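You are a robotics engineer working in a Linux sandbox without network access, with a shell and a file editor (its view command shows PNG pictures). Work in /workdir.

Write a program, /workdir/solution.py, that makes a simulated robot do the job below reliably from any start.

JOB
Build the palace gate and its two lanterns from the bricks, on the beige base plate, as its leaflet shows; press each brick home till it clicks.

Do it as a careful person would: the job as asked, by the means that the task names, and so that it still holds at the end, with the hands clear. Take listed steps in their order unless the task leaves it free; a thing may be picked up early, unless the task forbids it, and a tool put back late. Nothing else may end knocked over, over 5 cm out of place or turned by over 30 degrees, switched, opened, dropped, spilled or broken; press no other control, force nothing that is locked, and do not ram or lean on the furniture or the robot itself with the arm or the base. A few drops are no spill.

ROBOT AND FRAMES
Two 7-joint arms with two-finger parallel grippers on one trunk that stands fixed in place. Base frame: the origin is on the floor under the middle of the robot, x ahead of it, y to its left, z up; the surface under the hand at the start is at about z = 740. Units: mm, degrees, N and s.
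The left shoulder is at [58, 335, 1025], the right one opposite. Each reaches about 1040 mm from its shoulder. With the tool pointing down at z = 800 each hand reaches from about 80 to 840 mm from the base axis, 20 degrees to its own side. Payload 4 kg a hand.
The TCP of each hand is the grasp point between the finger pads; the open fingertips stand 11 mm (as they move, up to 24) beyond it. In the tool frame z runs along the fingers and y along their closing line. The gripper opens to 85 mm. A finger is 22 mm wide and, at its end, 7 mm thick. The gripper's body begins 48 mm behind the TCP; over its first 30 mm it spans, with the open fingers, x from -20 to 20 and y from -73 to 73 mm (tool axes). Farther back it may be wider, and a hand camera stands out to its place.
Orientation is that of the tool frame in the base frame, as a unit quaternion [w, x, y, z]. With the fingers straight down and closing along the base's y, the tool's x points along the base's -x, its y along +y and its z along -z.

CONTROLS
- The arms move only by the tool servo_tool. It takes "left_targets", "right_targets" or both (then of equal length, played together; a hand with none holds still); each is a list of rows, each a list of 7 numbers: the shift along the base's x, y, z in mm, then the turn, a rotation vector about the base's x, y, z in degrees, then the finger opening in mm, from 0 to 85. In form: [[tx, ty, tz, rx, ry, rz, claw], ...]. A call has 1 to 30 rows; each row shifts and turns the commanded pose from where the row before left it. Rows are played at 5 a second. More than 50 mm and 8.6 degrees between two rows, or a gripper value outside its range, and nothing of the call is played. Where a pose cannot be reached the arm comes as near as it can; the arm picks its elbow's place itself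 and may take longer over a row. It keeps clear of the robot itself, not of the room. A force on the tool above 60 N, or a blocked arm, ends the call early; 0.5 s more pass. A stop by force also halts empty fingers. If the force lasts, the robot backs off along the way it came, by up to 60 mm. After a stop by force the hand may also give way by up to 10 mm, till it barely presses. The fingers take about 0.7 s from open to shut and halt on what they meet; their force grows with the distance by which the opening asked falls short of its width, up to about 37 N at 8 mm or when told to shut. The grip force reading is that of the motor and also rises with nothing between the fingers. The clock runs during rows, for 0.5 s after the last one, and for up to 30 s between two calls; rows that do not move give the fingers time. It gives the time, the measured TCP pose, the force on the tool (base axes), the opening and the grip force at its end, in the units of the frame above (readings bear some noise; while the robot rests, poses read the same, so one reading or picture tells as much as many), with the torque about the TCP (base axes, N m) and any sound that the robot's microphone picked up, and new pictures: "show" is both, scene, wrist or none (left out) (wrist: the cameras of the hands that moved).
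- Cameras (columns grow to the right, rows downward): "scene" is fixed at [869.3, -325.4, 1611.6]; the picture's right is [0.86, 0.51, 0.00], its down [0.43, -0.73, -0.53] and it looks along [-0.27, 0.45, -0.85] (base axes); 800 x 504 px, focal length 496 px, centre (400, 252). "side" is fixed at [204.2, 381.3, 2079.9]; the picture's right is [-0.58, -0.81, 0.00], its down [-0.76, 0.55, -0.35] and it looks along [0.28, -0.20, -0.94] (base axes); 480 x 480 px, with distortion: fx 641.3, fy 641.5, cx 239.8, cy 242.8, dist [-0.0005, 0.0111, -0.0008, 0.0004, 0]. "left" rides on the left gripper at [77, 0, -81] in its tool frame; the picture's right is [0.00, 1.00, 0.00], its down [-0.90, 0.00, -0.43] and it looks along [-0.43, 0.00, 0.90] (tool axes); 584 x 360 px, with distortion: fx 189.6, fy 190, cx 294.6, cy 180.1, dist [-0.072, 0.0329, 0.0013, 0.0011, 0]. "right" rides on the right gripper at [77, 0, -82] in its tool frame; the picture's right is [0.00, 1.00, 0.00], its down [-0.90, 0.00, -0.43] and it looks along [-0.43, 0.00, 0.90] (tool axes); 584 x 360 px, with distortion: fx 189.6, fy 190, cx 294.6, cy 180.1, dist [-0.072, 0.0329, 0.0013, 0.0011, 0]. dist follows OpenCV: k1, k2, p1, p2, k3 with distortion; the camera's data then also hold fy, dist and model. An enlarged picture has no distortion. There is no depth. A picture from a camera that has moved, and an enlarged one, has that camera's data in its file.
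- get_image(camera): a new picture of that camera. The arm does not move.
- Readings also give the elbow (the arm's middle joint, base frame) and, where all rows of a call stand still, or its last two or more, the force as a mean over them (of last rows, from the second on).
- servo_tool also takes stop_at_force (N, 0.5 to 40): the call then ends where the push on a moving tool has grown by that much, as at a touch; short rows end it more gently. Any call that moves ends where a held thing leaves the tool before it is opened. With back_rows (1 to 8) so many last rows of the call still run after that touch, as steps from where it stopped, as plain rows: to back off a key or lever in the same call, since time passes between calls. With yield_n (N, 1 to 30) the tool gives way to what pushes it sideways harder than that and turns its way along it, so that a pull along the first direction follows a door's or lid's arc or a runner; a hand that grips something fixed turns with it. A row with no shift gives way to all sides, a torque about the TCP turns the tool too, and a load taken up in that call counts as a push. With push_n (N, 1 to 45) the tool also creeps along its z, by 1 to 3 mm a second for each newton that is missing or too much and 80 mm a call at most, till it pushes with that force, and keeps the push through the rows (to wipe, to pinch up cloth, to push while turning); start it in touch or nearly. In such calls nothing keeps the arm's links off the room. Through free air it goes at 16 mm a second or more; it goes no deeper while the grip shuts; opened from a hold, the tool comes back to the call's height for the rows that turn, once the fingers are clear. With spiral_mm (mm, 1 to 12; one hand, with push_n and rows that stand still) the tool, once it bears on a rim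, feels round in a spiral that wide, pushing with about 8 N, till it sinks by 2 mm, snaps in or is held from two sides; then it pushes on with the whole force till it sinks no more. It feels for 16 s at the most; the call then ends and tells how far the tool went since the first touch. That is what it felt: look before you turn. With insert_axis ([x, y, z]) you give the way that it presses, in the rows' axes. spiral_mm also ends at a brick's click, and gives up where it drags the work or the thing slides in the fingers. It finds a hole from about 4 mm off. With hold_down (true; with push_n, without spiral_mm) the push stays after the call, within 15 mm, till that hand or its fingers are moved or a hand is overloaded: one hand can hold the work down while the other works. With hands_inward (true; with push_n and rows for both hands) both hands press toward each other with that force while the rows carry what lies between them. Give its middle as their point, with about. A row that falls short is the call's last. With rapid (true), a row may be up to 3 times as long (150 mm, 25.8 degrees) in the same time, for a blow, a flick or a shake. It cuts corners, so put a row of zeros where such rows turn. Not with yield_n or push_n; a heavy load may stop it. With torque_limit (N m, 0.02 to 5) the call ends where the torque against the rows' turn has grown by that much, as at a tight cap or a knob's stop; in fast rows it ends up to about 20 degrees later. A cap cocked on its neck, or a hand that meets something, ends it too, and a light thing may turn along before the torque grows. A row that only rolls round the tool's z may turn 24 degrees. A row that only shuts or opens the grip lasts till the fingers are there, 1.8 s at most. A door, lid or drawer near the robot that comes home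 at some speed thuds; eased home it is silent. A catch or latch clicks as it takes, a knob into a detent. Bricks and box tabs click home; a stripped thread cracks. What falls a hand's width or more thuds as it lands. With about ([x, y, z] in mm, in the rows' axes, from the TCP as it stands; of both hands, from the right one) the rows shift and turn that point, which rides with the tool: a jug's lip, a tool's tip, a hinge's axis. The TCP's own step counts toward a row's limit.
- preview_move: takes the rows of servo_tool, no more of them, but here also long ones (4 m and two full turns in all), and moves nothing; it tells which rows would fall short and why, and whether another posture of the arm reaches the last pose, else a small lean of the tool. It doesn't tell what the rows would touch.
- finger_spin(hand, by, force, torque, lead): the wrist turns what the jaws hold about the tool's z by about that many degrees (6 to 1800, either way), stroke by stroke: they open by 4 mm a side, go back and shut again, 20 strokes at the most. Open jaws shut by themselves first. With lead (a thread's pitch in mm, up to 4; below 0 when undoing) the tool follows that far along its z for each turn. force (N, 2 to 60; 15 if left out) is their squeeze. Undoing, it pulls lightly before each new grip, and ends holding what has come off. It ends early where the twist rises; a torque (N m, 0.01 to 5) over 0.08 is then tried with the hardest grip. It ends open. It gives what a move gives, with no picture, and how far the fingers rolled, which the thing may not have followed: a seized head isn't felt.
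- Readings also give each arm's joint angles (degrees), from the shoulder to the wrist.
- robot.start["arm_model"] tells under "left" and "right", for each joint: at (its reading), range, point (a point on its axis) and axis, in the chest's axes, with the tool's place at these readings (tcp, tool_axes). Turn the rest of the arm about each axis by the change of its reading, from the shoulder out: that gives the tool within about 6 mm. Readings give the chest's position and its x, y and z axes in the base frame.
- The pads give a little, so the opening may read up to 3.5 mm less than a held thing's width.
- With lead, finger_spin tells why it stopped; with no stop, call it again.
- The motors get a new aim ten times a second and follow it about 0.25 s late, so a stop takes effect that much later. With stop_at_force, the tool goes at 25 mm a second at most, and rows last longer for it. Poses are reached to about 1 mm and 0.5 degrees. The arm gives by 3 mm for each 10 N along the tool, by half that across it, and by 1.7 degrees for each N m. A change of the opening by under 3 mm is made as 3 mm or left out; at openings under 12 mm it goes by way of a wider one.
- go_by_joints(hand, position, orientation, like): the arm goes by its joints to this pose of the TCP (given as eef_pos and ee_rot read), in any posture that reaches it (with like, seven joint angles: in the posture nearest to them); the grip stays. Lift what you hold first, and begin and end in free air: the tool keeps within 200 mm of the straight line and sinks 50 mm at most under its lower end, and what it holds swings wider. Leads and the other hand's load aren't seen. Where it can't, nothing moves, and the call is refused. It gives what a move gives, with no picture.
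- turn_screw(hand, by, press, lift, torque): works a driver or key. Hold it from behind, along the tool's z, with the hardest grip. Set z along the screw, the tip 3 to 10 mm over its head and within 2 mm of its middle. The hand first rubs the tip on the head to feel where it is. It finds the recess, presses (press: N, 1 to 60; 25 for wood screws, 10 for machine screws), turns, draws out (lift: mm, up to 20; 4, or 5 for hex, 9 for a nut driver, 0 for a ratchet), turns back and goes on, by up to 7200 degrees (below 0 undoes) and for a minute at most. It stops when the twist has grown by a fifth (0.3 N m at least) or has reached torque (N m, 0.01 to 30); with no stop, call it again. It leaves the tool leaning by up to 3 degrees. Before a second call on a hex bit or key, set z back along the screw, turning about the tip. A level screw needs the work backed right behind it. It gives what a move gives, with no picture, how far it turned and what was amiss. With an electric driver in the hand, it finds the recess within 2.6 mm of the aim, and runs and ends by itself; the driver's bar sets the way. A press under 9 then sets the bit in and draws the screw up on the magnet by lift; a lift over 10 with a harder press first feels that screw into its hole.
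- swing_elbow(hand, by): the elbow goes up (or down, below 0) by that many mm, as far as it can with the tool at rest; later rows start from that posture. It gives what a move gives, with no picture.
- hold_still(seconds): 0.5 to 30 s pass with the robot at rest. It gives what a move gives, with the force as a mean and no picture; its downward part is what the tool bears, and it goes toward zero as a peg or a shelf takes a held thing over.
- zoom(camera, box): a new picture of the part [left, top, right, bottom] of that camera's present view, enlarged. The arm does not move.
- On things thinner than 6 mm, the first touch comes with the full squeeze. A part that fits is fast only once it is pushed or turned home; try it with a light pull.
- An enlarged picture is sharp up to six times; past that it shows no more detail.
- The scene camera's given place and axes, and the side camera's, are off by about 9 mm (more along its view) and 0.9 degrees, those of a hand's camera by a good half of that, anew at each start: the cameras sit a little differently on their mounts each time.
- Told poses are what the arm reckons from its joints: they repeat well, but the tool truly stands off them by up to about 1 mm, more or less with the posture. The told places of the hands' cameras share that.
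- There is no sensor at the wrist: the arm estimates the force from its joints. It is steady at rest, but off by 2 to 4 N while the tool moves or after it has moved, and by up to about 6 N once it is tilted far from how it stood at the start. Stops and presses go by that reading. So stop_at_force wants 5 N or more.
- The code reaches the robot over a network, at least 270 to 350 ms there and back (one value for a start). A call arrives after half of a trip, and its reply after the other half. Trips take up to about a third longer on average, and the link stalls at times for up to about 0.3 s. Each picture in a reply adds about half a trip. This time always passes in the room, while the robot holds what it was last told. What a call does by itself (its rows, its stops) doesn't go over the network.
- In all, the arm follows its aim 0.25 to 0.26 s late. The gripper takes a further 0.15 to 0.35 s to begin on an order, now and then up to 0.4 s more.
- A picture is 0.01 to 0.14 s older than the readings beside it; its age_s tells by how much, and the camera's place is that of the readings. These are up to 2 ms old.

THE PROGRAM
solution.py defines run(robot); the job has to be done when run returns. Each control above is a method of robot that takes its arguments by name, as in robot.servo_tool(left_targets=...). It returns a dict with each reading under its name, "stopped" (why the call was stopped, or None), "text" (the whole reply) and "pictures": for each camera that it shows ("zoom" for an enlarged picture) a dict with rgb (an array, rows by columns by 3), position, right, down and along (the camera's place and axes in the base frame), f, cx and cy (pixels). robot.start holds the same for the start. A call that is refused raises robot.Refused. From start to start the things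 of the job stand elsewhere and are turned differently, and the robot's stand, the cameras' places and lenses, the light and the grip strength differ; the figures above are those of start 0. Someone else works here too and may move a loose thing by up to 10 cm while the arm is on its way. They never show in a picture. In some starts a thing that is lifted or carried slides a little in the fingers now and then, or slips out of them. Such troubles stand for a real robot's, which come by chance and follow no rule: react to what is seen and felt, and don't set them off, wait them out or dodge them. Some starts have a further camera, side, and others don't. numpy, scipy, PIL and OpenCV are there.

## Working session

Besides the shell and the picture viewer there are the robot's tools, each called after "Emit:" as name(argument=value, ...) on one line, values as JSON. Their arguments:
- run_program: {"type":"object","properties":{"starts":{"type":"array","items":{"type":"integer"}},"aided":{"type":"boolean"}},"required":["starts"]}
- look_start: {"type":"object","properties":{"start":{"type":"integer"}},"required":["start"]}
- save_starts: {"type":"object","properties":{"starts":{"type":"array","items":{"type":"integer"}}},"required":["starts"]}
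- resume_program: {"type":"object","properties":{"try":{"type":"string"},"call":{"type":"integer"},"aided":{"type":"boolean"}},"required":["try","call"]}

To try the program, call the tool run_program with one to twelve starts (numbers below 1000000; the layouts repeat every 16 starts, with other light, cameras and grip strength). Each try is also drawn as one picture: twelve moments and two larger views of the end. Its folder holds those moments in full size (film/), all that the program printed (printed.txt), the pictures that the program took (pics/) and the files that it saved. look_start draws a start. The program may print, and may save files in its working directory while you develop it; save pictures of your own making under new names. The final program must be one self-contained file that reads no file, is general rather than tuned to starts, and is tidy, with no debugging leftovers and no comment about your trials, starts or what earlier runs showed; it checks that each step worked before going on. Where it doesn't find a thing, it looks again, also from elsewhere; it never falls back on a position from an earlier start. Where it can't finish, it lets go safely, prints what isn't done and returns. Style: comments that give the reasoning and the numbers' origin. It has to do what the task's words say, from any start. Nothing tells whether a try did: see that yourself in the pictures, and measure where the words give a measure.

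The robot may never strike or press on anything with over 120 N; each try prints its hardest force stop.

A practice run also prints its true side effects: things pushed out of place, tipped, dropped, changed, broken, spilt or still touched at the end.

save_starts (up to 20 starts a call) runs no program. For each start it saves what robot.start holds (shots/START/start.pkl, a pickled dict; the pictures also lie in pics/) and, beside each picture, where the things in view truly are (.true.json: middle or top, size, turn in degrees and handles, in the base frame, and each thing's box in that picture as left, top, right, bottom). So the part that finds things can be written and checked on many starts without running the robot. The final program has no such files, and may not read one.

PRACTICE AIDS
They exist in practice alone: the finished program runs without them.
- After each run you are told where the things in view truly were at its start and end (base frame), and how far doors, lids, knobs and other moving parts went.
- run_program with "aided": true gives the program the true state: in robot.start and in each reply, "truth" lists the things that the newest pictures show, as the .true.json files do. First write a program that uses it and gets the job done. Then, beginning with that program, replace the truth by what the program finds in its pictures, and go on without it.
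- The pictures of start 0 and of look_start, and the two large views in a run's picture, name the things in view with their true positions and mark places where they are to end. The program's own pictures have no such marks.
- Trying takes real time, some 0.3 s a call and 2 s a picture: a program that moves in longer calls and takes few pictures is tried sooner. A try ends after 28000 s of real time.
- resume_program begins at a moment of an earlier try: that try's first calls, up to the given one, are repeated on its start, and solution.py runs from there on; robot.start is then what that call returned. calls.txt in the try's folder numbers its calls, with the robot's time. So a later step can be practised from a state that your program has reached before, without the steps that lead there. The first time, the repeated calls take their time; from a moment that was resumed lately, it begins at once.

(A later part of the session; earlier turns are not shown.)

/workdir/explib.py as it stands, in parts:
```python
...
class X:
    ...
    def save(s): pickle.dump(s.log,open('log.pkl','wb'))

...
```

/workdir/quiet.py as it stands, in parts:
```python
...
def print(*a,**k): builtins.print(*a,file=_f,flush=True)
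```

Emit:
run_program(starts=[243,244,245,246,247,248,249,250,251,252,253,254])

```text
start 243: the program ran to its end; ended at 1006 s after 533 calls; force stops 0; side effects: none; picture: runs/026_start243/film.png
truly, at the start (base frame, mm): beige base plate middle [527.0, 78.0, 745.0], turned 103.0 degrees; grey two-by-three brick middle [479.0, -53.0, 752.0], turned 176.0 degrees; grey two-by-three brick middle [782.0, 397.0, 752.0], turned -129.0 degrees; red two-by-two brick middle [412.0, -73.0, 752.0], turned -85.0 degrees; red two-by-two brick middle [557.0, -138.0, 752.0], turned -96.0 degrees; teal two-by-six brick middle [521.0, 416.0, 752.0], turned 74.0 degrees; black two-by-three sloped brick middle [659.0, -78.0, 752.0], turned -178.0 degrees; yellow two-by-two brick middle [461.0, -160.0, 752.0], turned -110.0 degrees; black two-by-three sloped brick middle [444.0, 356.0, 752.0], turned 98.0 degrees; red two-by-two brick middle [389.0, 255.0, 752.0], turned 72.0 degrees; red two-by-two brick middle [590.0, -200.0, 752.0], turned -89.0 degrees; teal two-by-four brick middle [466.0, 280.0, 752.0], turned -77.0 degrees; black two-by-three sloped brick middle [400.0, 162.0, 752.0], turned -64.0 degrees; black two-by-three sloped brick middle [677.0, 298.0, 752.0], turned -93.0 degrees; yellow round brick middle [667.0, 75.0, 752.0], turned -96.0 degrees; white round brick middle [317.0, 352.0, 752.0], turned -30.0 degrees
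truly, at the end (base frame, mm): beige base plate middle [528.0, 77.0, 745.0], turned 102.0 degrees; grey two-by-three brick middle [551.0, 123.0, 758.0], turned -78.0 degrees; grey two-by-three brick middle [568.0, 45.0, 758.0], turned -78.0 degrees; red two-by-two brick middle [552.0, 115.0, 777.0], turned -78.0 degrees; red two-by-two brick middle [566.0, 53.0, 777.0], turned -78.0 degrees; teal two-by-six brick middle [559.0, 84.0, 797.0], turned 102.0 degrees; black two-by-three sloped brick middle [564.0, 60.0, 873.0], turned -78.0 degrees; yellow two-by-two brick middle [559.0, 84.0, 816.0], turned -77.0 degrees; black two-by-three sloped brick middle [550.0, 123.0, 816.0], turned 102.0 degrees; red two-by-two brick middle [555.0, 99.0, 835.0], turned 102.0 degrees; red two-by-two brick middle [562.0, 68.0, 835.0], turned -78.0 degrees; teal two-by-four brick middle [559.0, 84.0, 854.0], turned -78.0 degrees; black two-by-three sloped brick middle [568.0, 45.0, 816.0], turned -77.0 degrees; black two-by-three sloped brick middle [554.0, 107.0, 873.0], turned 103.0 degrees; yellow round brick middle [559.0, 84.0, 893.0], turned -77.0 degrees; white round brick middle [495.0, 4.0, 758.0], turned -78.0 degrees
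20 of 20 bricks are home.

start 244: the program ran to its end; ended at 1041 s after 586 calls; force stops 0; side effects: none; picture: runs/026_start244/film.png
truly, at the start (base frame, mm): beige base plate middle [660.0, 67.0, 745.0], turned 3.0 degrees; grey two-by-three brick middle [715.0, -81.0, 752.0], turned 161.0 degrees; grey two-by-three brick middle [495.0, 145.0, 752.0], turned -30.0 degrees; red two-by-two brick middle [436.0, -139.0, 752.0], turned -108.0 degrees; red two-by-two brick middle [538.0, -182.0, 752.0], turned -62.0 degrees; teal two-by-six brick middle [634.0, 421.0, 752.0], turned 87.0 degrees; black two-by-three sloped brick middle [478.0, -13.0, 752.0], turned 113.0 degrees; yellow two-by-two brick middle [527.0, -120.0, 752.0], turned -87.0 degrees; black two-by-three sloped brick middle [454.0, 333.0, 752.0], turned -47.0 degrees; red two-by-two brick middle [504.0, 238.0, 752.0], turned 102.0 degrees; red two-by-two brick middle [612.0, -315.0, 752.0], turned -117.0 degrees; teal two-by-four brick middle [561.0, 257.0, 752.0], turned -83.0 degrees; black two-by-three sloped brick middle [437.0, 231.0, 752.0], turned 147.0 degrees; black two-by-three sloped brick middle [747.0, 307.0, 752.0], turned 76.0 degrees; yellow round brick middle [448.0, -293.0, 752.0], turned -9.0 degrees; white round brick middle [521.0, 328.0, 752.0], turned -55.0 degrees
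truly, at the end (base frame, mm): beige base plate middle [659.0, 72.0, 745.0], turned 3.0 degrees; grey two-by-three brick middle [620.0, 38.0, 758.0], turned -177.0 degrees; grey two-by-three brick middle [700.0, 42.0, 758.0], turned 3.0 degrees; red two-by-two brick middle [628.0, 39.0, 777.0], turned -87.0 degrees; red two-by-two brick middle [692.0, 42.0, 777.0], turned 3.0 degrees; teal two-by-six brick middle [660.0, 40.0, 796.0], turned 3.0 degrees; black two-by-three sloped brick middle [620.0, 38.0, 816.0], turned -177.0 degrees; yellow two-by-two brick middle [660.0, 40.0, 816.0], turned -87.0 degrees; black two-by-three sloped brick middle [684.0, 41.0, 873.0], turned 3.0 degrees; red two-by-two brick middle [676.0, 41.0, 835.0], turned 93.0 degrees; red two-by-two brick middle [644.0, 40.0, 835.0], turned -87.0 degrees; teal two-by-four brick middle [660.0, 40.0, 854.0], turned -177.0 degrees; black two-by-three sloped brick middle [636.0, 39.0, 873.0], turned -177.0 degrees; black two-by-three sloped brick middle [700.0, 42.0, 816.0], turned 3.0 degrees; yellow round brick middle [660.0, 40.0, 893.0], turned 3.0 degrees; white round brick middle [721.0, 123.0, 758.0], turned 3.0 degrees
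20 of 20 bricks are home.

start 245: the program ran to its end; ended at 1042 s after 577 calls; force stops 0; side effects: none; picture: runs/026_start245/film.png
truly, at the start (base frame, mm): beige base plate middle [636.0, 105.0, 745.0], turned 71.0 degrees; grey two-by-three brick middle [430.0, -135.0, 752.0], turned -120.0 degrees; grey two-by-three brick middle [560.0, 369.0, 752.0], turned -141.0 degrees; red two-by-two brick middle [591.0, -36.0, 752.0], turned -113.0 degrees; red two-by-two brick middle [672.0, -50.0, 752.0], turned -86.0 degrees; teal two-by-six brick middle [696.0, 446.0, 752.0], turned 108.0 degrees; black two-by-three sloped brick middle [508.0, -54.0, 752.0], turned -105.0 degrees; yellow two-by-two brick middle [699.0, -158.0, 752.0], turned -53.0 degrees; black two-by-three sloped brick middle [436.0, 319.0, 752.0], turned 3.0 degrees; red two-by-two brick middle [487.0, 257.0, 752.0], turned 69.0 degrees; red two-by-two brick middle [497.0, -118.0, 752.0], turned -107.0 degrees; teal two-by-four brick middle [627.0, 365.0, 752.0], turned -88.0 degrees; black two-by-three sloped brick middle [791.0, 90.0, 752.0], turned -155.0 degrees; black two-by-three sloped brick middle [769.0, 421.0, 752.0], turned -8.0 degrees; yellow round brick middle [506.0, 13.0, 752.0], turned 129.0 degrees; white round brick middle [738.0, 272.0, 752.0], turned -44.0 degrees
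truly, at the end (base frame, mm): beige base plate middle [635.0, 109.0, 745.0], turned 70.0 degrees; grey two-by-three brick middle [591.0, 83.0, 758.0], turned -110.0 degrees; grey two-by-three brick middle [619.0, 158.0, 758.0], turned -110.0 degrees; red two-by-two brick middle [594.0, 90.0, 777.0], turned -110.0 degrees; red two-by-two brick middle [611.0, 135.0, 835.0], turned -20.0 degrees; teal two-by-six brick middle [605.0, 120.0, 797.0], turned 70.0 degrees; black two-by-three sloped brick middle [591.0, 83.0, 816.0], turned -110.0 degrees; yellow two-by-two brick middle [605.0, 120.0, 816.0], turned -20.0 degrees; black two-by-three sloped brick middle [619.0, 158.0, 816.0], turned 70.0 degrees; red two-by-two brick middle [616.0, 150.0, 777.0], turned 70.0 degrees; red two-by-two brick middle [600.0, 105.0, 835.0], turned -110.0 degrees; teal two-by-four brick middle [605.0, 120.0, 854.0], turned -110.0 degrees; black two-by-three sloped brick middle [614.0, 143.0, 873.0], turned 70.0 degrees; black two-by-three sloped brick middle [597.0, 98.0, 873.0], turned -110.0 degrees; yellow round brick middle [605.0, 120.0, 893.0], turned 160.0 degrees; white round brick middle [658.0, 32.0, 758.0], turned -20.0 degrees
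20 of 20 bricks are home.

start 246: the program ran to its end; ended at 1037 s after 542 calls; force stops 0; side effects: none; picture: runs/026_start246/film.png
truly, at the start (base frame, mm): beige base plate middle [542.0, 28.0, 745.0], turned 139.0 degrees; grey two-by-three brick middle [690.0, -337.0, 752.0], turned 62.0 degrees; grey two-by-three brick middle [788.0, 144.0, 752.0], turned -48.0 degrees; red two-by-two brick middle [520.0, -187.0, 752.0], turned -78.0 degrees; red two-by-two brick middle [610.0, -171.0, 752.0], turned -100.0 degrees; teal two-by-six brick middle [585.0, 413.0, 752.0], turned 110.0 degrees; black two-by-three sloped brick middle [428.0, -261.0, 752.0], turned -57.0 degrees; yellow two-by-two brick middle [663.0, -110.0, 752.0], turned -125.0 degrees; black two-by-three sloped brick middle [433.0, 414.0, 752.0], turned 44.0 degrees; red two-by-two brick middle [443.0, 177.0, 752.0], turned 100.0 degrees; red two-by-two brick middle [608.0, -291.0, 752.0], turned -91.0 degrees; teal two-by-four brick middle [668.0, 353.0, 752.0], turned -96.0 degrees; black two-by-three sloped brick middle [720.0, 87.0, 752.0], turned -95.0 degrees; black two-by-three sloped brick middle [567.0, 222.0, 752.0], turned -118.0 degrees; yellow round brick middle [497.0, -325.0, 752.0], turned -37.0 degrees; white round brick middle [800.0, 332.0, 752.0], turned 30.0 degrees
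truly, at the end (base frame, mm): beige base plate middle [543.0, 29.0, 745.0], turned 136.0 degrees; grey two-by-three brick middle [550.0, -22.0, 758.0], turned 136.0 degrees; grey two-by-three brick middle [492.0, 33.0, 758.0], turned -44.0 degrees; red two-by-two brick middle [498.0, 28.0, 777.0], turned -44.0 degrees; red two-by-two brick middle [533.0, -5.0, 835.0], turned -44.0 degrees; teal two-by-six brick middle [521.0, 6.0, 797.0], turned 136.0 degrees; black two-by-three sloped brick middle [550.0, -22.0, 816.0], turned -43.0 degrees; yellow two-by-two brick middle [521.0, 6.0, 816.0], turned -134.0 degrees; black two-by-three sloped brick middle [504.0, 22.0, 873.0], turned 136.0 degrees; red two-by-two brick middle [544.0, -16.0, 777.0], turned 46.0 degrees; red two-by-two brick middle [509.0, 17.0, 835.0], turned -44.0 degrees; teal two-by-four brick middle [521.0, 6.0, 854.0], turned 136.0 degrees; black two-by-three sloped brick middle [538.0, -11.0, 873.0], turned -43.0 degrees; black two-by-three sloped brick middle [492.0, 33.0, 816.0], turned 137.0 degrees; yellow round brick middle [521.0, 6.0, 893.0], turned -43.0 degrees; white round brick middle [530.0, 108.0, 758.0], turned -44.0 degrees
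20 of 20 bricks are home.

start 247: the program ran to its end; ended at 1106 s after 622 calls; force stops 0; side effects: none; picture: runs/026_start247/film.png
truly, at the start (base frame, mm): beige base plate middle [661.0, -18.0, 745.0], turned 11.0 degrees; grey two-by-three brick middle [497.0, 78.0, 752.0], turned -161.0 degrees; grey two-by-three brick middle [474.0, 341.0, 752.0], turned 122.0 degrees; red two-by-two brick middle [563.0, -167.0, 752.0], turned -112.0 degrees; red two-by-two brick middle [534.0, -94.0, 752.0], turned -91.0 degrees; teal two-by-six brick middle [770.0, 289.0, 752.0], turned 81.0 degrees; black two-by-three sloped brick middle [439.0, -28.0, 752.0], turned 83.0 degrees; yellow two-by-two brick middle [648.0, -135.0, 752.0], turned -55.0 degrees; black two-by-three sloped brick middle [594.0, 442.0, 752.0], turned -83.0 degrees; red two-by-two brick middle [460.0, 266.0, 752.0], turned 86.0 degrees; red two-by-two brick middle [429.0, -232.0, 752.0], turned -72.0 degrees; teal two-by-four brick middle [624.0, 311.0, 752.0], turned -66.0 degrees; black two-by-three sloped brick middle [702.0, 171.0, 752.0], turned 22.0 degrees; black two-by-three sloped brick middle [435.0, 164.0, 752.0], turned 153.0 degrees; yellow round brick middle [551.0, 149.0, 752.0], turned -25.0 degrees; white round brick middle [528.0, 214.0, 752.0], turned 4.0 degrees
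truly, at the end (base frame, mm): beige base plate middle [662.0, -12.0, 745.0], turned 10.0 degrees; grey two-by-three brick middle [707.0, -37.0, 758.0], turned -170.0 degrees; grey two-by-three brick middle [628.0, -51.0, 758.0], turned 10.0 degrees; red two-by-two brick middle [636.0, -49.0, 777.0], turned -80.0 degrees; red two-by-two brick middle [699.0, -38.0, 777.0], turned -80.0 degrees; teal two-by-six brick middle [667.0, -44.0, 797.0], turned 10.0 degrees; black two-by-three sloped brick middle [707.0, -37.0, 816.0], turned 10.0 degrees; yellow two-by-two brick middle [667.0, -44.0, 816.0], turned 10.0 degrees; black two-by-three sloped brick middle [643.0, -48.0, 873.0], turned -170.0 degrees; red two-by-two brick middle [651.0, -46.0, 835.0], turned 100.0 degrees; red two-by-two brick middle [683.0, -41.0, 835.0], turned -80.0 degrees; teal two-by-four brick middle [667.0, -43.0, 854.0], turned -170.0 degrees; black two-by-three sloped brick middle [691.0, -39.0, 873.0], turned 10.0 degrees; black two-by-three sloped brick middle [628.0, -50.0, 816.0], turned -170.0 degrees; yellow round brick middle [667.0, -43.0, 893.0], turned -80.0 degrees; white round brick middle [716.0, 46.0, 758.0], turned 10.0 degrees
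20 of 20 bricks are home.

start 248: the program ran to its end; ended at 908 s after 524 calls; force stops 0; side effects: none; picture: runs/026_start248/film.png
truly, at the start (base frame, mm): beige base plate middle [590.0, 141.0, 745.0], turned -173.0 degrees; grey two-by-three brick middle [382.0, 90.0, 752.0], turned -9.0 degrees; grey two-by-three brick middle [562.0, 518.0, 752.0], turned -109.0 degrees; red two-by-two brick middle [527.0, 30.0, 752.0], turned -115.0 degrees; red two-by-two brick middle [577.0, -82.0, 752.0], turned -60.0 degrees; teal two-by-six brick middle [639.0, 475.0, 752.0], turned 95.0 degrees; black two-by-three sloped brick middle [561.0, -258.0, 752.0], turned -71.0 degrees; yellow two-by-two brick middle [587.0, -155.0, 752.0], turned -92.0 degrees; black two-by-three sloped brick middle [460.0, 259.0, 752.0], turned -134.0 degrees; red two-by-two brick middle [568.0, 282.0, 752.0], turned 76.0 degrees; red two-by-two brick middle [474.0, -52.0, 752.0], turned -65.0 degrees; teal two-by-four brick middle [531.0, 429.0, 752.0], turned -91.0 degrees; black two-by-three sloped brick middle [740.0, 359.0, 752.0], turned 49.0 degrees; black two-by-three sloped brick middle [716.0, 435.0, 752.0], turned -64.0 degrees; yellow round brick middle [725.0, 193.0, 752.0], turned 100.0 degrees; white round brick middle [488.0, 337.0, 752.0], turned -101.0 degrees
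truly, at the end (base frame, mm): beige base plate middle [589.0, 138.0, 745.0], turned -173.0 degrees; grey two-by-three brick middle [545.0, 165.0, 758.0], turned 7.0 degrees; grey two-by-three brick middle [624.0, 175.0, 758.0], turned -173.0 degrees; red two-by-two brick middle [617.0, 174.0, 777.0], turned -83.0 degrees; red two-by-two brick middle [601.0, 172.0, 835.0], turned 7.0 degrees; teal two-by-six brick middle [585.0, 170.0, 797.0], turned 7.0 degrees; black two-by-three sloped brick middle [609.0, 173.0, 874.0], turned 7.0 degrees; yellow two-by-two brick middle [585.0, 170.0, 816.0], turned -83.0 degrees; black two-by-three sloped brick middle [545.0, 165.0, 816.0], turned -173.0 degrees; red two-by-two brick middle [553.0, 166.0, 777.0], turned 7.0 degrees; red two-by-two brick middle [569.0, 168.0, 835.0], turned 7.0 degrees; teal two-by-four brick middle [585.0, 170.0, 854.0], turned -173.0 degrees; black two-by-three sloped brick middle [624.0, 175.0, 816.0], turned 7.0 degrees; black two-by-three sloped brick middle [561.0, 167.0, 873.0], turned -173.0 degrees; yellow round brick middle [585.0, 170.0, 893.0], turned 97.0 degrees; white round brick middle [658.0, 99.0, 758.0], turned -83.0 degrees
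20 of 20 bricks are home.

start 249: the program ran to its end; ended at 1042 s after 550 calls; force stops 0; side effects: none; picture: runs/026_start249/film.png
truly, at the start (base frame, mm): beige base plate middle [595.0, 90.0, 745.0], turned 0.0 degrees; grey two-by-three brick middle [597.0, -107.0, 752.0], turned -158.0 degrees; grey two-by-three brick middle [799.0, 258.0, 752.0], turned 111.0 degrees; red two-by-two brick middle [450.0, -119.0, 752.0], turned -86.0 degrees; red two-by-two brick middle [688.0, -152.0, 752.0], turned -94.0 degrees; teal two-by-six brick middle [694.0, 378.0, 752.0], turned 98.0 degrees; black two-by-three sloped brick middle [629.0, -30.0, 752.0], turned -176.0 degrees; yellow two-by-two brick middle [609.0, -284.0, 752.0], turned -87.0 degrees; black two-by-three sloped brick middle [443.0, 63.0, 752.0], turned -160.0 degrees; red two-by-two brick middle [453.0, 255.0, 752.0], turned 80.0 degrees; red two-by-two brick middle [616.0, -225.0, 752.0], turned -81.0 degrees; teal two-by-four brick middle [602.0, 358.0, 752.0], turned -92.0 degrees; black two-by-three sloped brick middle [509.0, -33.0, 752.0], turned 55.0 degrees; black two-by-three sloped brick middle [859.0, 416.0, 752.0], turned 88.0 degrees; yellow round brick middle [754.0, 72.0, 752.0], turned -141.0 degrees; white round brick middle [563.0, 455.0, 752.0], turned -46.0 degrees
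truly, at the end (base frame, mm): beige base plate middle [595.0, 86.0, 745.0], turned 1.0 degrees; grey two-by-three brick middle [555.0, 117.0, 758.0], turned -179.0 degrees; grey two-by-three brick middle [635.0, 118.0, 758.0], turned -179.0 degrees; red two-by-two brick middle [627.0, 118.0, 777.0], turned 1.0 degrees; red two-by-two brick middle [611.0, 118.0, 835.0], turned 1.0 degrees; teal two-by-six brick middle [595.0, 118.0, 796.0], turned -179.0 degrees; black two-by-three sloped brick middle [571.0, 117.0, 873.0], turned -179.0 degrees; yellow two-by-two brick middle [595.0, 118.0, 816.0], turned 1.0 degrees; black two-by-three sloped brick middle [555.0, 117.0, 816.0], turned -179.0 degrees; red two-by-two brick middle [563.0, 117.0, 777.0], turned 91.0 degrees; red two-by-two brick middle [579.0, 117.0, 835.0], turned -89.0 degrees; teal two-by-four brick middle [595.0, 118.0, 854.0], turned -179.0 degrees; black two-by-three sloped brick middle [635.0, 118.0, 816.0], turned 1.0 degrees; black two-by-three sloped brick middle [619.0, 118.0, 873.0], turned 1.0 degrees; yellow round brick middle [595.0, 118.0, 893.0], turned -89.0 degrees; white round brick middle [660.0, 39.0, 758.0], turned -89.0 degrees
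20 of 20 bricks are home.

start 250: the program ran to its end; ended at 937 s after 534 calls; force stops 0; side effects: none; picture: runs/026_start250/film.png
truly, at the start (base frame, mm): beige base plate middle [588.0, -9.0, 745.0], turned -59.0 degrees; grey two-by-three brick middle [505.0, -388.0, 752.0], turned -154.0 degrees; grey two-by-three brick middle [516.0, 144.0, 752.0], turned 95.0 degrees; red two-by-two brick middle [357.0, -103.0, 752.0], turned -72.0 degrees; red two-by-two brick middle [568.0, -186.0, 752.0], turned -93.0 degrees; teal two-by-six brick middle [556.0, 414.0, 752.0], turned 110.0 degrees; black two-by-three sloped brick middle [427.0, -108.0, 752.0], turned 25.0 degrees; yellow two-by-two brick middle [514.0, -290.0, 752.0], turned -105.0 degrees; black two-by-three sloped brick middle [386.0, -17.0, 752.0], turned 119.0 degrees; red two-by-two brick middle [371.0, 273.0, 752.0], turned 97.0 degrees; red two-by-two brick middle [396.0, -296.0, 752.0], turned -102.0 degrees; teal two-by-four brick middle [459.0, 254.0, 752.0], turned -106.0 degrees; black two-by-three sloped brick middle [382.0, 340.0, 752.0], turned -172.0 degrees; black two-by-three sloped brick middle [643.0, 324.0, 752.0], turned -82.0 degrees; yellow round brick middle [636.0, -151.0, 752.0], turned 112.0 degrees; white round brick middle [378.0, 177.0, 752.0], turned 164.0 degrees
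truly, at the end (base frame, mm): beige base plate middle [585.0, -9.0, 745.0], turned -60.0 degrees; grey two-by-three brick middle [633.0, -28.0, 758.0], turned -60.0 degrees; grey two-by-three brick middle [593.0, 42.0, 758.0], turned 120.0 degrees; red two-by-two brick middle [629.0, -21.0, 777.0], turned -150.0 degrees; red two-by-two brick middle [597.0, 35.0, 777.0], turned -60.0 degrees; teal two-by-six brick middle [613.0, 7.0, 796.0], turned 120.0 degrees; black two-by-three sloped brick middle [633.0, -28.0, 816.0], turned -60.0 degrees; yellow two-by-two brick middle [613.0, 7.0, 816.0], turned -60.0 degrees; black two-by-three sloped brick middle [593.0, 42.0, 816.0], turned 120.0 degrees; red two-by-two brick middle [621.0, -7.0, 835.0], turned 30.0 degrees; red two-by-two brick middle [605.0, 21.0, 835.0], turned -60.0 degrees; teal two-by-four brick middle [613.0, 7.0, 854.0], turned -60.0 degrees; black two-by-three sloped brick middle [601.0, 28.0, 873.0], turned 120.0 degrees; black two-by-three sloped brick middle [625.0, -14.0, 873.0], turned -60.0 degrees; yellow round brick middle [613.0, 7.0, 893.0], turned 120.0 degrees; white round brick middle [576.0, -88.0, 758.0], turned 120.0 degrees
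20 of 20 bricks are home.

start 251: the program ran to its end; ended at 1135 s after 598 calls; force stops 0; side effects: none; picture: runs/026_start251/film.png
truly, at the start (base frame, mm): beige base plate middle [639.0, -78.0, 745.0], turned -90.0 degrees; grey two-by-three brick middle [435.0, 84.0, 752.0], turned 85.0 degrees; grey two-by-three brick middle [752.0, 483.0, 752.0], turned -64.0 degrees; red two-by-two brick middle [486.0, 4.0, 752.0], turned -93.0 degrees; red two-by-two brick middle [509.0, -111.0, 752.0], turned -77.0 degrees; teal two-by-six brick middle [677.0, 388.0, 752.0], turned 79.0 degrees; black two-by-three sloped brick middle [358.0, -55.0, 752.0], turned 138.0 degrees; yellow two-by-two brick middle [586.0, -200.0, 752.0], turned -76.0 degrees; black two-by-three sloped brick middle [708.0, 282.0, 752.0], turned 130.0 degrees; red two-by-two brick middle [357.0, 329.0, 752.0], turned 75.0 degrees; red two-by-two brick middle [400.0, -119.0, 752.0], turned -104.0 degrees; teal two-by-four brick middle [473.0, 404.0, 752.0], turned -106.0 degrees; black two-by-three sloped brick middle [352.0, 118.0, 752.0], turned 121.0 degrees; black two-by-three sloped brick middle [419.0, 157.0, 752.0], turned 93.0 degrees; yellow round brick middle [326.0, -131.0, 752.0], turned 129.0 degrees; white round brick middle [595.0, 401.0, 752.0], turned 51.0 degrees
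truly, at the end (base frame, mm): beige base plate middle [638.0, -76.0, 745.0], turned -89.0 degrees; grey two-by-three brick middle [669.0, -36.0, 758.0], turned 91.0 degrees; grey two-by-three brick middle [670.0, -116.0, 758.0], turned -89.0 degrees; red two-by-two brick middle [669.0, -44.0, 777.0], turned -89.0 degrees; red two-by-two brick middle [670.0, -108.0, 777.0], turned -89.0 degrees; teal two-by-six brick middle [669.0, -76.0, 797.0], turned 91.0 degrees; black two-by-three sloped brick middle [670.0, -116.0, 816.0], turned -89.0 degrees; yellow two-by-two brick middle [669.0, -76.0, 816.0], turned -89.0 degrees; black two-by-three sloped brick middle [670.0, -100.0, 873.0], turned -89.0 degrees; red two-by-two brick middle [670.0, -92.0, 835.0], turned 91.0 degrees; red two-by-two brick middle [669.0, -60.0, 835.0], turned -89.0 degrees; teal two-by-four brick middle [669.0, -76.0, 854.0], turned 91.0 degrees; black two-by-three sloped brick middle [669.0, -52.0, 873.0], turned 91.0 degrees; black two-by-three sloped brick middle [669.0, -36.0, 816.0], turned 91.0 degrees; yellow round brick middle [669.0, -76.0, 893.0], turned -179.0 degrees; white round brick middle [591.0, -141.0, 758.0], turned 1.0 degrees
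20 of 20 bricks are home.

start 252: the program ran to its end; ended at 1028 s after 553 calls; force stops 0; side effects: none; picture: runs/026_start252/film.png
truly, at the start (base frame, mm): beige base plate middle [674.0, 26.0, 745.0], turned -95.0 degrees; grey two-by-three brick middle [549.0, 118.0, 752.0], turned -115.0 degrees; grey two-by-three brick middle [806.0, 390.0, 752.0], turned -94.0 degrees; red two-by-two brick middle [473.0, -188.0, 752.0], turned -76.0 degrees; red two-by-two brick middle [483.0, -122.0, 752.0], turned -111.0 degrees; teal two-by-six brick middle [639.0, 400.0, 752.0], turned 102.0 degrees; black two-by-three sloped brick middle [670.0, -241.0, 752.0], turned -98.0 degrees; yellow two-by-two brick middle [562.0, -146.0, 752.0], turned -102.0 degrees; black two-by-three sloped brick middle [521.0, 46.0, 752.0], turned -10.0 degrees; red two-by-two brick middle [467.0, 289.0, 752.0], turned 61.0 degrees; red two-by-two brick middle [566.0, -309.0, 752.0], turned -120.0 degrees; teal two-by-four brick middle [566.0, 309.0, 752.0], turned -88.0 degrees; black two-by-three sloped brick middle [469.0, -57.0, 752.0], turned 164.0 degrees; black two-by-three sloped brick middle [420.0, 102.0, 752.0], turned 95.0 degrees; yellow round brick middle [504.0, -281.0, 752.0], turned -55.0 degrees; white round brick middle [588.0, 223.0, 752.0], turned -98.0 degrees
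truly, at the end (base frame, mm): beige base plate middle [672.0, 24.0, 745.0], turned -97.0 degrees; grey two-by-three brick middle [636.0, -12.0, 758.0], turned -97.0 degrees; grey two-by-three brick middle [645.0, 68.0, 758.0], turned -97.0 degrees; red two-by-two brick middle [638.0, 12.0, 835.0], turned -7.0 degrees; red two-by-two brick middle [637.0, -4.0, 777.0], turned -97.0 degrees; teal two-by-six brick middle [640.0, 28.0, 796.0], turned 83.0 degrees; black two-by-three sloped brick middle [636.0, -12.0, 816.0], turned -97.0 degrees; yellow two-by-two brick middle [640.0, 28.0, 816.0], turned -97.0 degrees; black two-by-three sloped brick middle [645.0, 68.0, 816.0], turned 83.0 degrees; red two-by-two brick middle [644.0, 60.0, 777.0], turned 83.0 degrees; red two-by-two brick middle [642.0, 44.0, 835.0], turned -97.0 degrees; teal two-by-four brick middle [640.0, 28.0, 854.0], turned -97.0 degrees; black two-by-three sloped brick middle [637.0, 4.0, 873.0], turned -97.0 degrees; black two-by-three sloped brick middle [643.0, 52.0, 873.0], turned 84.0 degrees; yellow round brick middle [640.0, 28.0, 893.0], turned -7.0 degrees; white round brick middle [727.0, 82.0, 758.0], turned 173.0 degrees
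20 of 20 bricks are home.

start 253: the program ran to its end; ended at 1053 s after 569 calls; force stops 0; side effects: none; picture: runs/026_start253/film.png
truly, at the start (base frame, mm): beige base plate middle [559.0, 65.0, 745.0], turned -62.0 degrees; grey two-by-three brick middle [506.0, -148.0, 752.0], turned -70.0 degrees; grey two-by-three brick middle [786.0, 404.0, 752.0], turned -58.0 degrees; red two-by-two brick middle [422.0, -90.0, 752.0], turned -105.0 degrees; red two-by-two brick middle [544.0, -86.0, 752.0], turned -79.0 degrees; teal two-by-six brick middle [644.0, 456.0, 752.0], turned 87.0 degrees; black two-by-three sloped brick middle [736.0, -80.0, 752.0], turned 124.0 degrees; yellow two-by-two brick middle [654.0, -96.0, 752.0], turned -76.0 degrees; black two-by-three sloped brick middle [702.0, 206.0, 752.0], turned 97.0 degrees; red two-by-two brick middle [494.0, 307.0, 752.0], turned 98.0 degrees; red two-by-two brick middle [639.0, -153.0, 752.0], turned -107.0 degrees; teal two-by-four brick middle [464.0, 392.0, 752.0], turned -112.0 degrees; black two-by-three sloped brick middle [388.0, 182.0, 752.0], turned 17.0 degrees; black two-by-three sloped brick middle [443.0, 248.0, 752.0], turned -18.0 degrees; yellow round brick middle [717.0, 73.0, 752.0], turned 114.0 degrees; white round brick middle [516.0, 215.0, 752.0], turned -119.0 degrees
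truly, at the end (base frame, mm): beige base plate middle [558.0, 61.0, 745.0], turned -64.0 degrees; grey two-by-three brick middle [569.0, 111.0, 758.0], turned -64.0 degrees; grey two-by-three brick middle [604.0, 39.0, 758.0], turned -64.0 degrees; red two-by-two brick middle [600.0, 47.0, 777.0], turned -64.0 degrees; red two-by-two brick middle [572.0, 104.0, 777.0], turned -64.0 degrees; teal two-by-six brick middle [586.0, 75.0, 796.0], turned 116.0 degrees; black two-by-three sloped brick middle [597.0, 54.0, 873.0], turned -64.0 degrees; yellow two-by-two brick middle [586.0, 75.0, 816.0], turned -64.0 degrees; black two-by-three sloped brick middle [569.0, 111.0, 816.0], turned 116.0 degrees; red two-by-two brick middle [579.0, 90.0, 835.0], turned 116.0 degrees; red two-by-two brick middle [593.0, 61.0, 835.0], turned -64.0 degrees; teal two-by-four brick middle [586.0, 75.0, 854.0], turned -64.0 degrees; black two-by-three sloped brick middle [575.0, 97.0, 873.0], turned 116.0 degrees; black two-by-three sloped brick middle [604.0, 39.0, 816.0], turned -64.0 degrees; yellow round brick middle [586.0, 75.0, 893.0], turned 116.0 degrees; white round brick middle [486.0, 98.0, 758.0], turned -154.0 degrees
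20 of 20 bricks are home.

start 254: the program ran to its end; ended at 902 s after 519 calls; force stops 0; side effects: none; picture: runs/026_start254/film.png
truly, at the start (base frame, mm): beige base plate middle [524.0, 148.0, 745.0], turned 0.0 degrees; grey two-by-three brick middle [618.0, -182.0, 752.0], turned 0.0 degrees; grey two-by-three brick middle [619.0, 470.0, 752.0], turned -66.0 degrees; red two-by-two brick middle [505.0, -22.0, 752.0], turned -102.0 degrees; red two-by-two brick middle [529.0, -87.0, 752.0], turned -106.0 degrees; teal two-by-six brick middle [697.0, 421.0, 752.0], turned 77.0 degrees; black two-by-three sloped brick middle [435.0, 19.0, 752.0], turned 68.0 degrees; yellow two-by-two brick middle [395.0, -76.0, 752.0], turned -120.0 degrees; black two-by-three sloped brick middle [338.0, 32.0, 752.0], turned 148.0 degrees; red two-by-two brick middle [444.0, 385.0, 752.0], turned 53.0 degrees; red two-by-two brick middle [498.0, -207.0, 752.0], turned -87.0 degrees; teal two-by-four brick middle [464.0, 304.0, 752.0], turned -71.0 degrees; black two-by-three sloped brick middle [513.0, 464.0, 752.0], turned 159.0 degrees; black two-by-three sloped brick middle [350.0, 245.0, 752.0], turned 137.0 degrees; yellow round brick middle [549.0, -335.0, 752.0], turned 94.0 degrees; white round brick middle [420.0, 483.0, 752.0], turned 126.0 degrees
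truly, at the end (base frame, mm): beige base plate middle [524.0, 148.0, 745.0], turned 1.0 degrees; grey two-by-three brick middle [563.0, 181.0, 758.0], turned 1.0 degrees; grey two-by-three brick middle [483.0, 180.0, 758.0], turned 1.0 degrees; red two-by-two brick middle [491.0, 180.0, 777.0], turned -89.0 degrees; red two-by-two brick middle [507.0, 180.0, 835.0], turned -89.0 degrees; teal two-by-six brick middle [523.0, 180.0, 797.0], turned 1.0 degrees; black two-by-three sloped brick middle [563.0, 181.0, 816.0], turned 1.0 degrees; yellow two-by-two brick middle [523.0, 180.0, 816.0], turned -89.0 degrees; black two-by-three sloped brick middle [499.0, 180.0, 873.0], turned -179.0 degrees; red two-by-two brick middle [555.0, 181.0, 777.0], turned 1.0 degrees; red two-by-two brick middle [539.0, 181.0, 835.0], turned 1.0 degrees; teal two-by-four brick middle [523.0, 180.0, 854.0], turned 1.0 degrees; black two-by-three sloped brick middle [547.0, 181.0, 873.0], turned 1.0 degrees; black two-by-three sloped brick middle [483.0, 180.0, 816.0], turned -179.0 degrees; yellow round brick middle [523.0, 180.0, 893.0], turned 91.0 degrees; white round brick middle [589.0, 101.0, 758.0], turned 91.0 degrees
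20 of 20 bricks are home.
```

```bash
cd /workdir; md5sum solution.py; ls runs/026_start243 runs/026_start243/film; head -n 12 runs/026_start243/calls.txt | cut -c1-260; tail -n 4 runs/026_start243/calls.txt | cut -c1-260; cat runs/026_start243/printed.txt | head
```

```text
4b0a21e0593fe990c562ac49e9884da1  solution.py
runs/026_start243:
calls.txt
film
film.png
pics
printed.txt
solution.py

runs/026_start243/film:
00_0s.png
01_27s.png
02_76s.png
03_114s.png
04_175s.png
05_232s.png
06_325s.png
07_406s.png
08_559s.png
09_694s.png
10_916s.png
11_1006s.png
1 5.4 s go_by_joints
2 5.8 s zoom
3 6.5 s zoom
4 7.2 s zoom
5 7.9 s zoom
6 8.5 s zoom
7 9.1 s zoom
8 12.0 s go_by_joints
9 12.4 s zoom
10 13.0 s zoom
11 13.7 s zoom
12 14.2 s zoom
530 1000.8 s servo_tool
531 1001.2 s zoom
532 1003.4 s servo_tool
533 1006.1 s go_by_joints
20 of 20 bricks are home.
```

View /workdir/runs/026_start243/film.png

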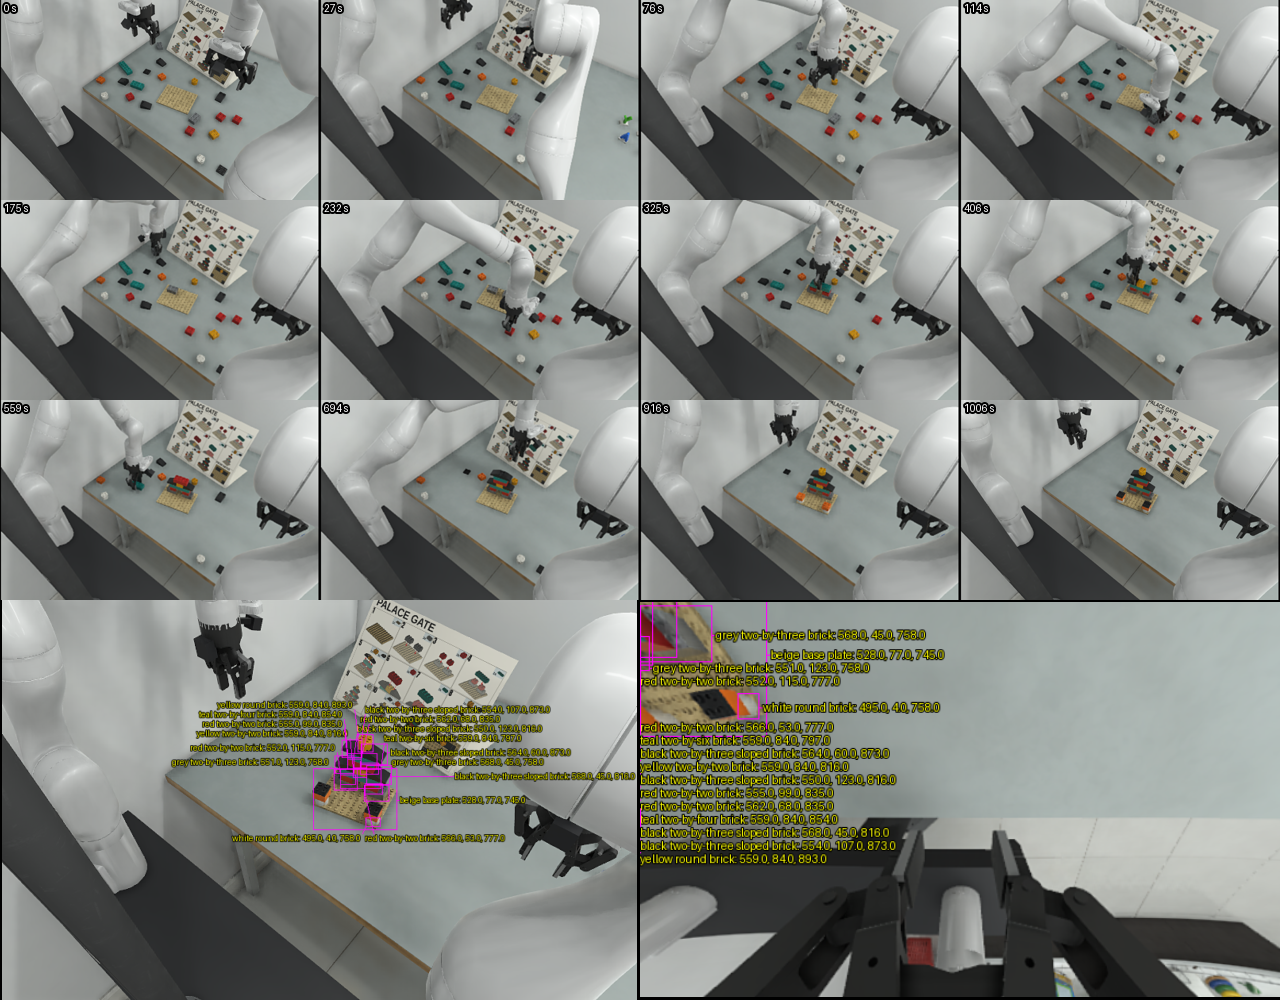

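```bash
cd /workdir; cut -d' ' -f4- runs/026_start*/calls.txt | sort | uniq -c | sort -rn | head -20; ls runs/026_start243/pics | head -5; ls runs/026_start243/pics | wc -l; ls runs/026_start243/pics | tail -n 6; python3 -c "
from PIL import Image
print(Image.open('runs/026_start243/film/11_1006s.png').size)"; grep -n "def inspect" -A48 solution.py | head -120
```

```text
   3285 servo_tool
   2183 zoom
   1237 go_by_joints
000_left.json
000_left.png
000_right.json
000_right.png
000_scene.json
358
575_zoom.json
575_zoom.png
576_zoom.json
576_zoom.png
581_zoom.json
581_zoom.png
(640, 400)
1756:    def inspect(self, hand):
1757-        """How far the model's next brick stands over its seat; None if it is not seen there."""
1758-        kind, local = MODEL[self.built]
1759-        parts = alone(KINDS[kind])
1760-        view, plate = self.measure_plate(hand, local, [(KINDS[kind], self.plate @ local)])
1761-        view, seat = view.behind([(shape, plate @ at) for shape, at in self.assembly()[1:]]), plate @ local
1762-        # The top of the gate is seen up to 1 mm aside of where the plate puts it; the gap is good to 1 mm too.
1763-        fit = strongest(refine(view, parts, shifted(seat, Z * gap), FREE[:3], 1.5, (0.6, 0.6, 3)) for gap in (0, 2, 4))
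1764-        return fit.pose[2, 3] - seat[2, 3] if fit.match > 0.42 and looks_like(view, kind, fit.pose) else None
1765-
1766-
1767-# ------------------------------------------------------------------ planning
1768-
1769-class Plan:
1770-    """Take `brick` with `hand` by `grip`, and bring it to `goal`: its seat if `final`, else a place on the table."""
1771-
1772-    def __init__(self, cost, hand, brick, grip, goal, final):
1773-        self.cost, self.hand, self.brick, self.grip, self.goal, self.final = cost, hand, brick, grip, goal, final
1774-
1775-
1776-def cheapest(plans):
1777-    return min(filter(None, plans), key=lambda plan: plan.cost, default=None)
1778-
1779-
1780-class Planner:
1781-    """Chooses brick, hand and grip. Costs count about a second each, or a risk that is worth as much."""
1782-
1783-    def __init__(self, scene):
1784-        self.scene, self.hands = scene, scene.hands
1785-        self.failures = 0       # since the last brick went home
1786-        self.dice = np.random.default_rng(0)
1787-
1788-    def whim(self):
1789-        """A random cost, so that what keeps failing is not tried the same way for ever."""
1790-        return self.dice.uniform(0, 8 * max(self.failures - 1, 0))
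1791-
1792-    def orient_plate(self):
1793-        """Takes the bare plate the way round in which the model is easier to reach."""
1794-        scene, efforts = self.scene, []
1795-        plates = symmetric(PLATE, scene.plate)
1796-        for plate in plates:
1797-            scene.plate = plate
1798-            efforts.append(sum(ways[0][0] if ways else 300 for ways in map(self.seatings, range(len(MODEL)))))
1799-        scene.plate = plates[np.argmin(efforts)]
1800-
1801-    def seatings(self, index, without=None):
1802-        """The ways (cost, hand, grip) to press a brick of the model home, the cheapest first."""
1803-        kind, local = MODEL[index]
1804-        grips, ways = building_grips(kind, local[2, 3] < COURSE), []
```

```bash
cd /workdir; cat > /tmp/ends.py <<'E'
import glob, numpy as np, cv2
from PIL import Image, ImageDraw
tiles=[]
for s in range(243,255):
    f=sorted(glob.glob(f'runs/026_start{s}/film/11_*.png'))[0]
    im=Image.open(f).convert('RGB'); W,H=im.size
    c=im.crop((int(W*.36),int(H*.16),int(W*.78),int(H*.68))).resize((480,375),Image.LANCZOS)
    ImageDraw.Draw(c).text((4,4),str(s),fill=(255,0,0)); tiles.append(c)
out=Image.new('RGB',(480*4,375*3))
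for i,t in enumerate(tiles): out.paste(t,(480*(i%4),375*(i//4)))
out.save('v/ends026.png')
E
python3 /tmp/ends.py
```

```text
(no output)
```

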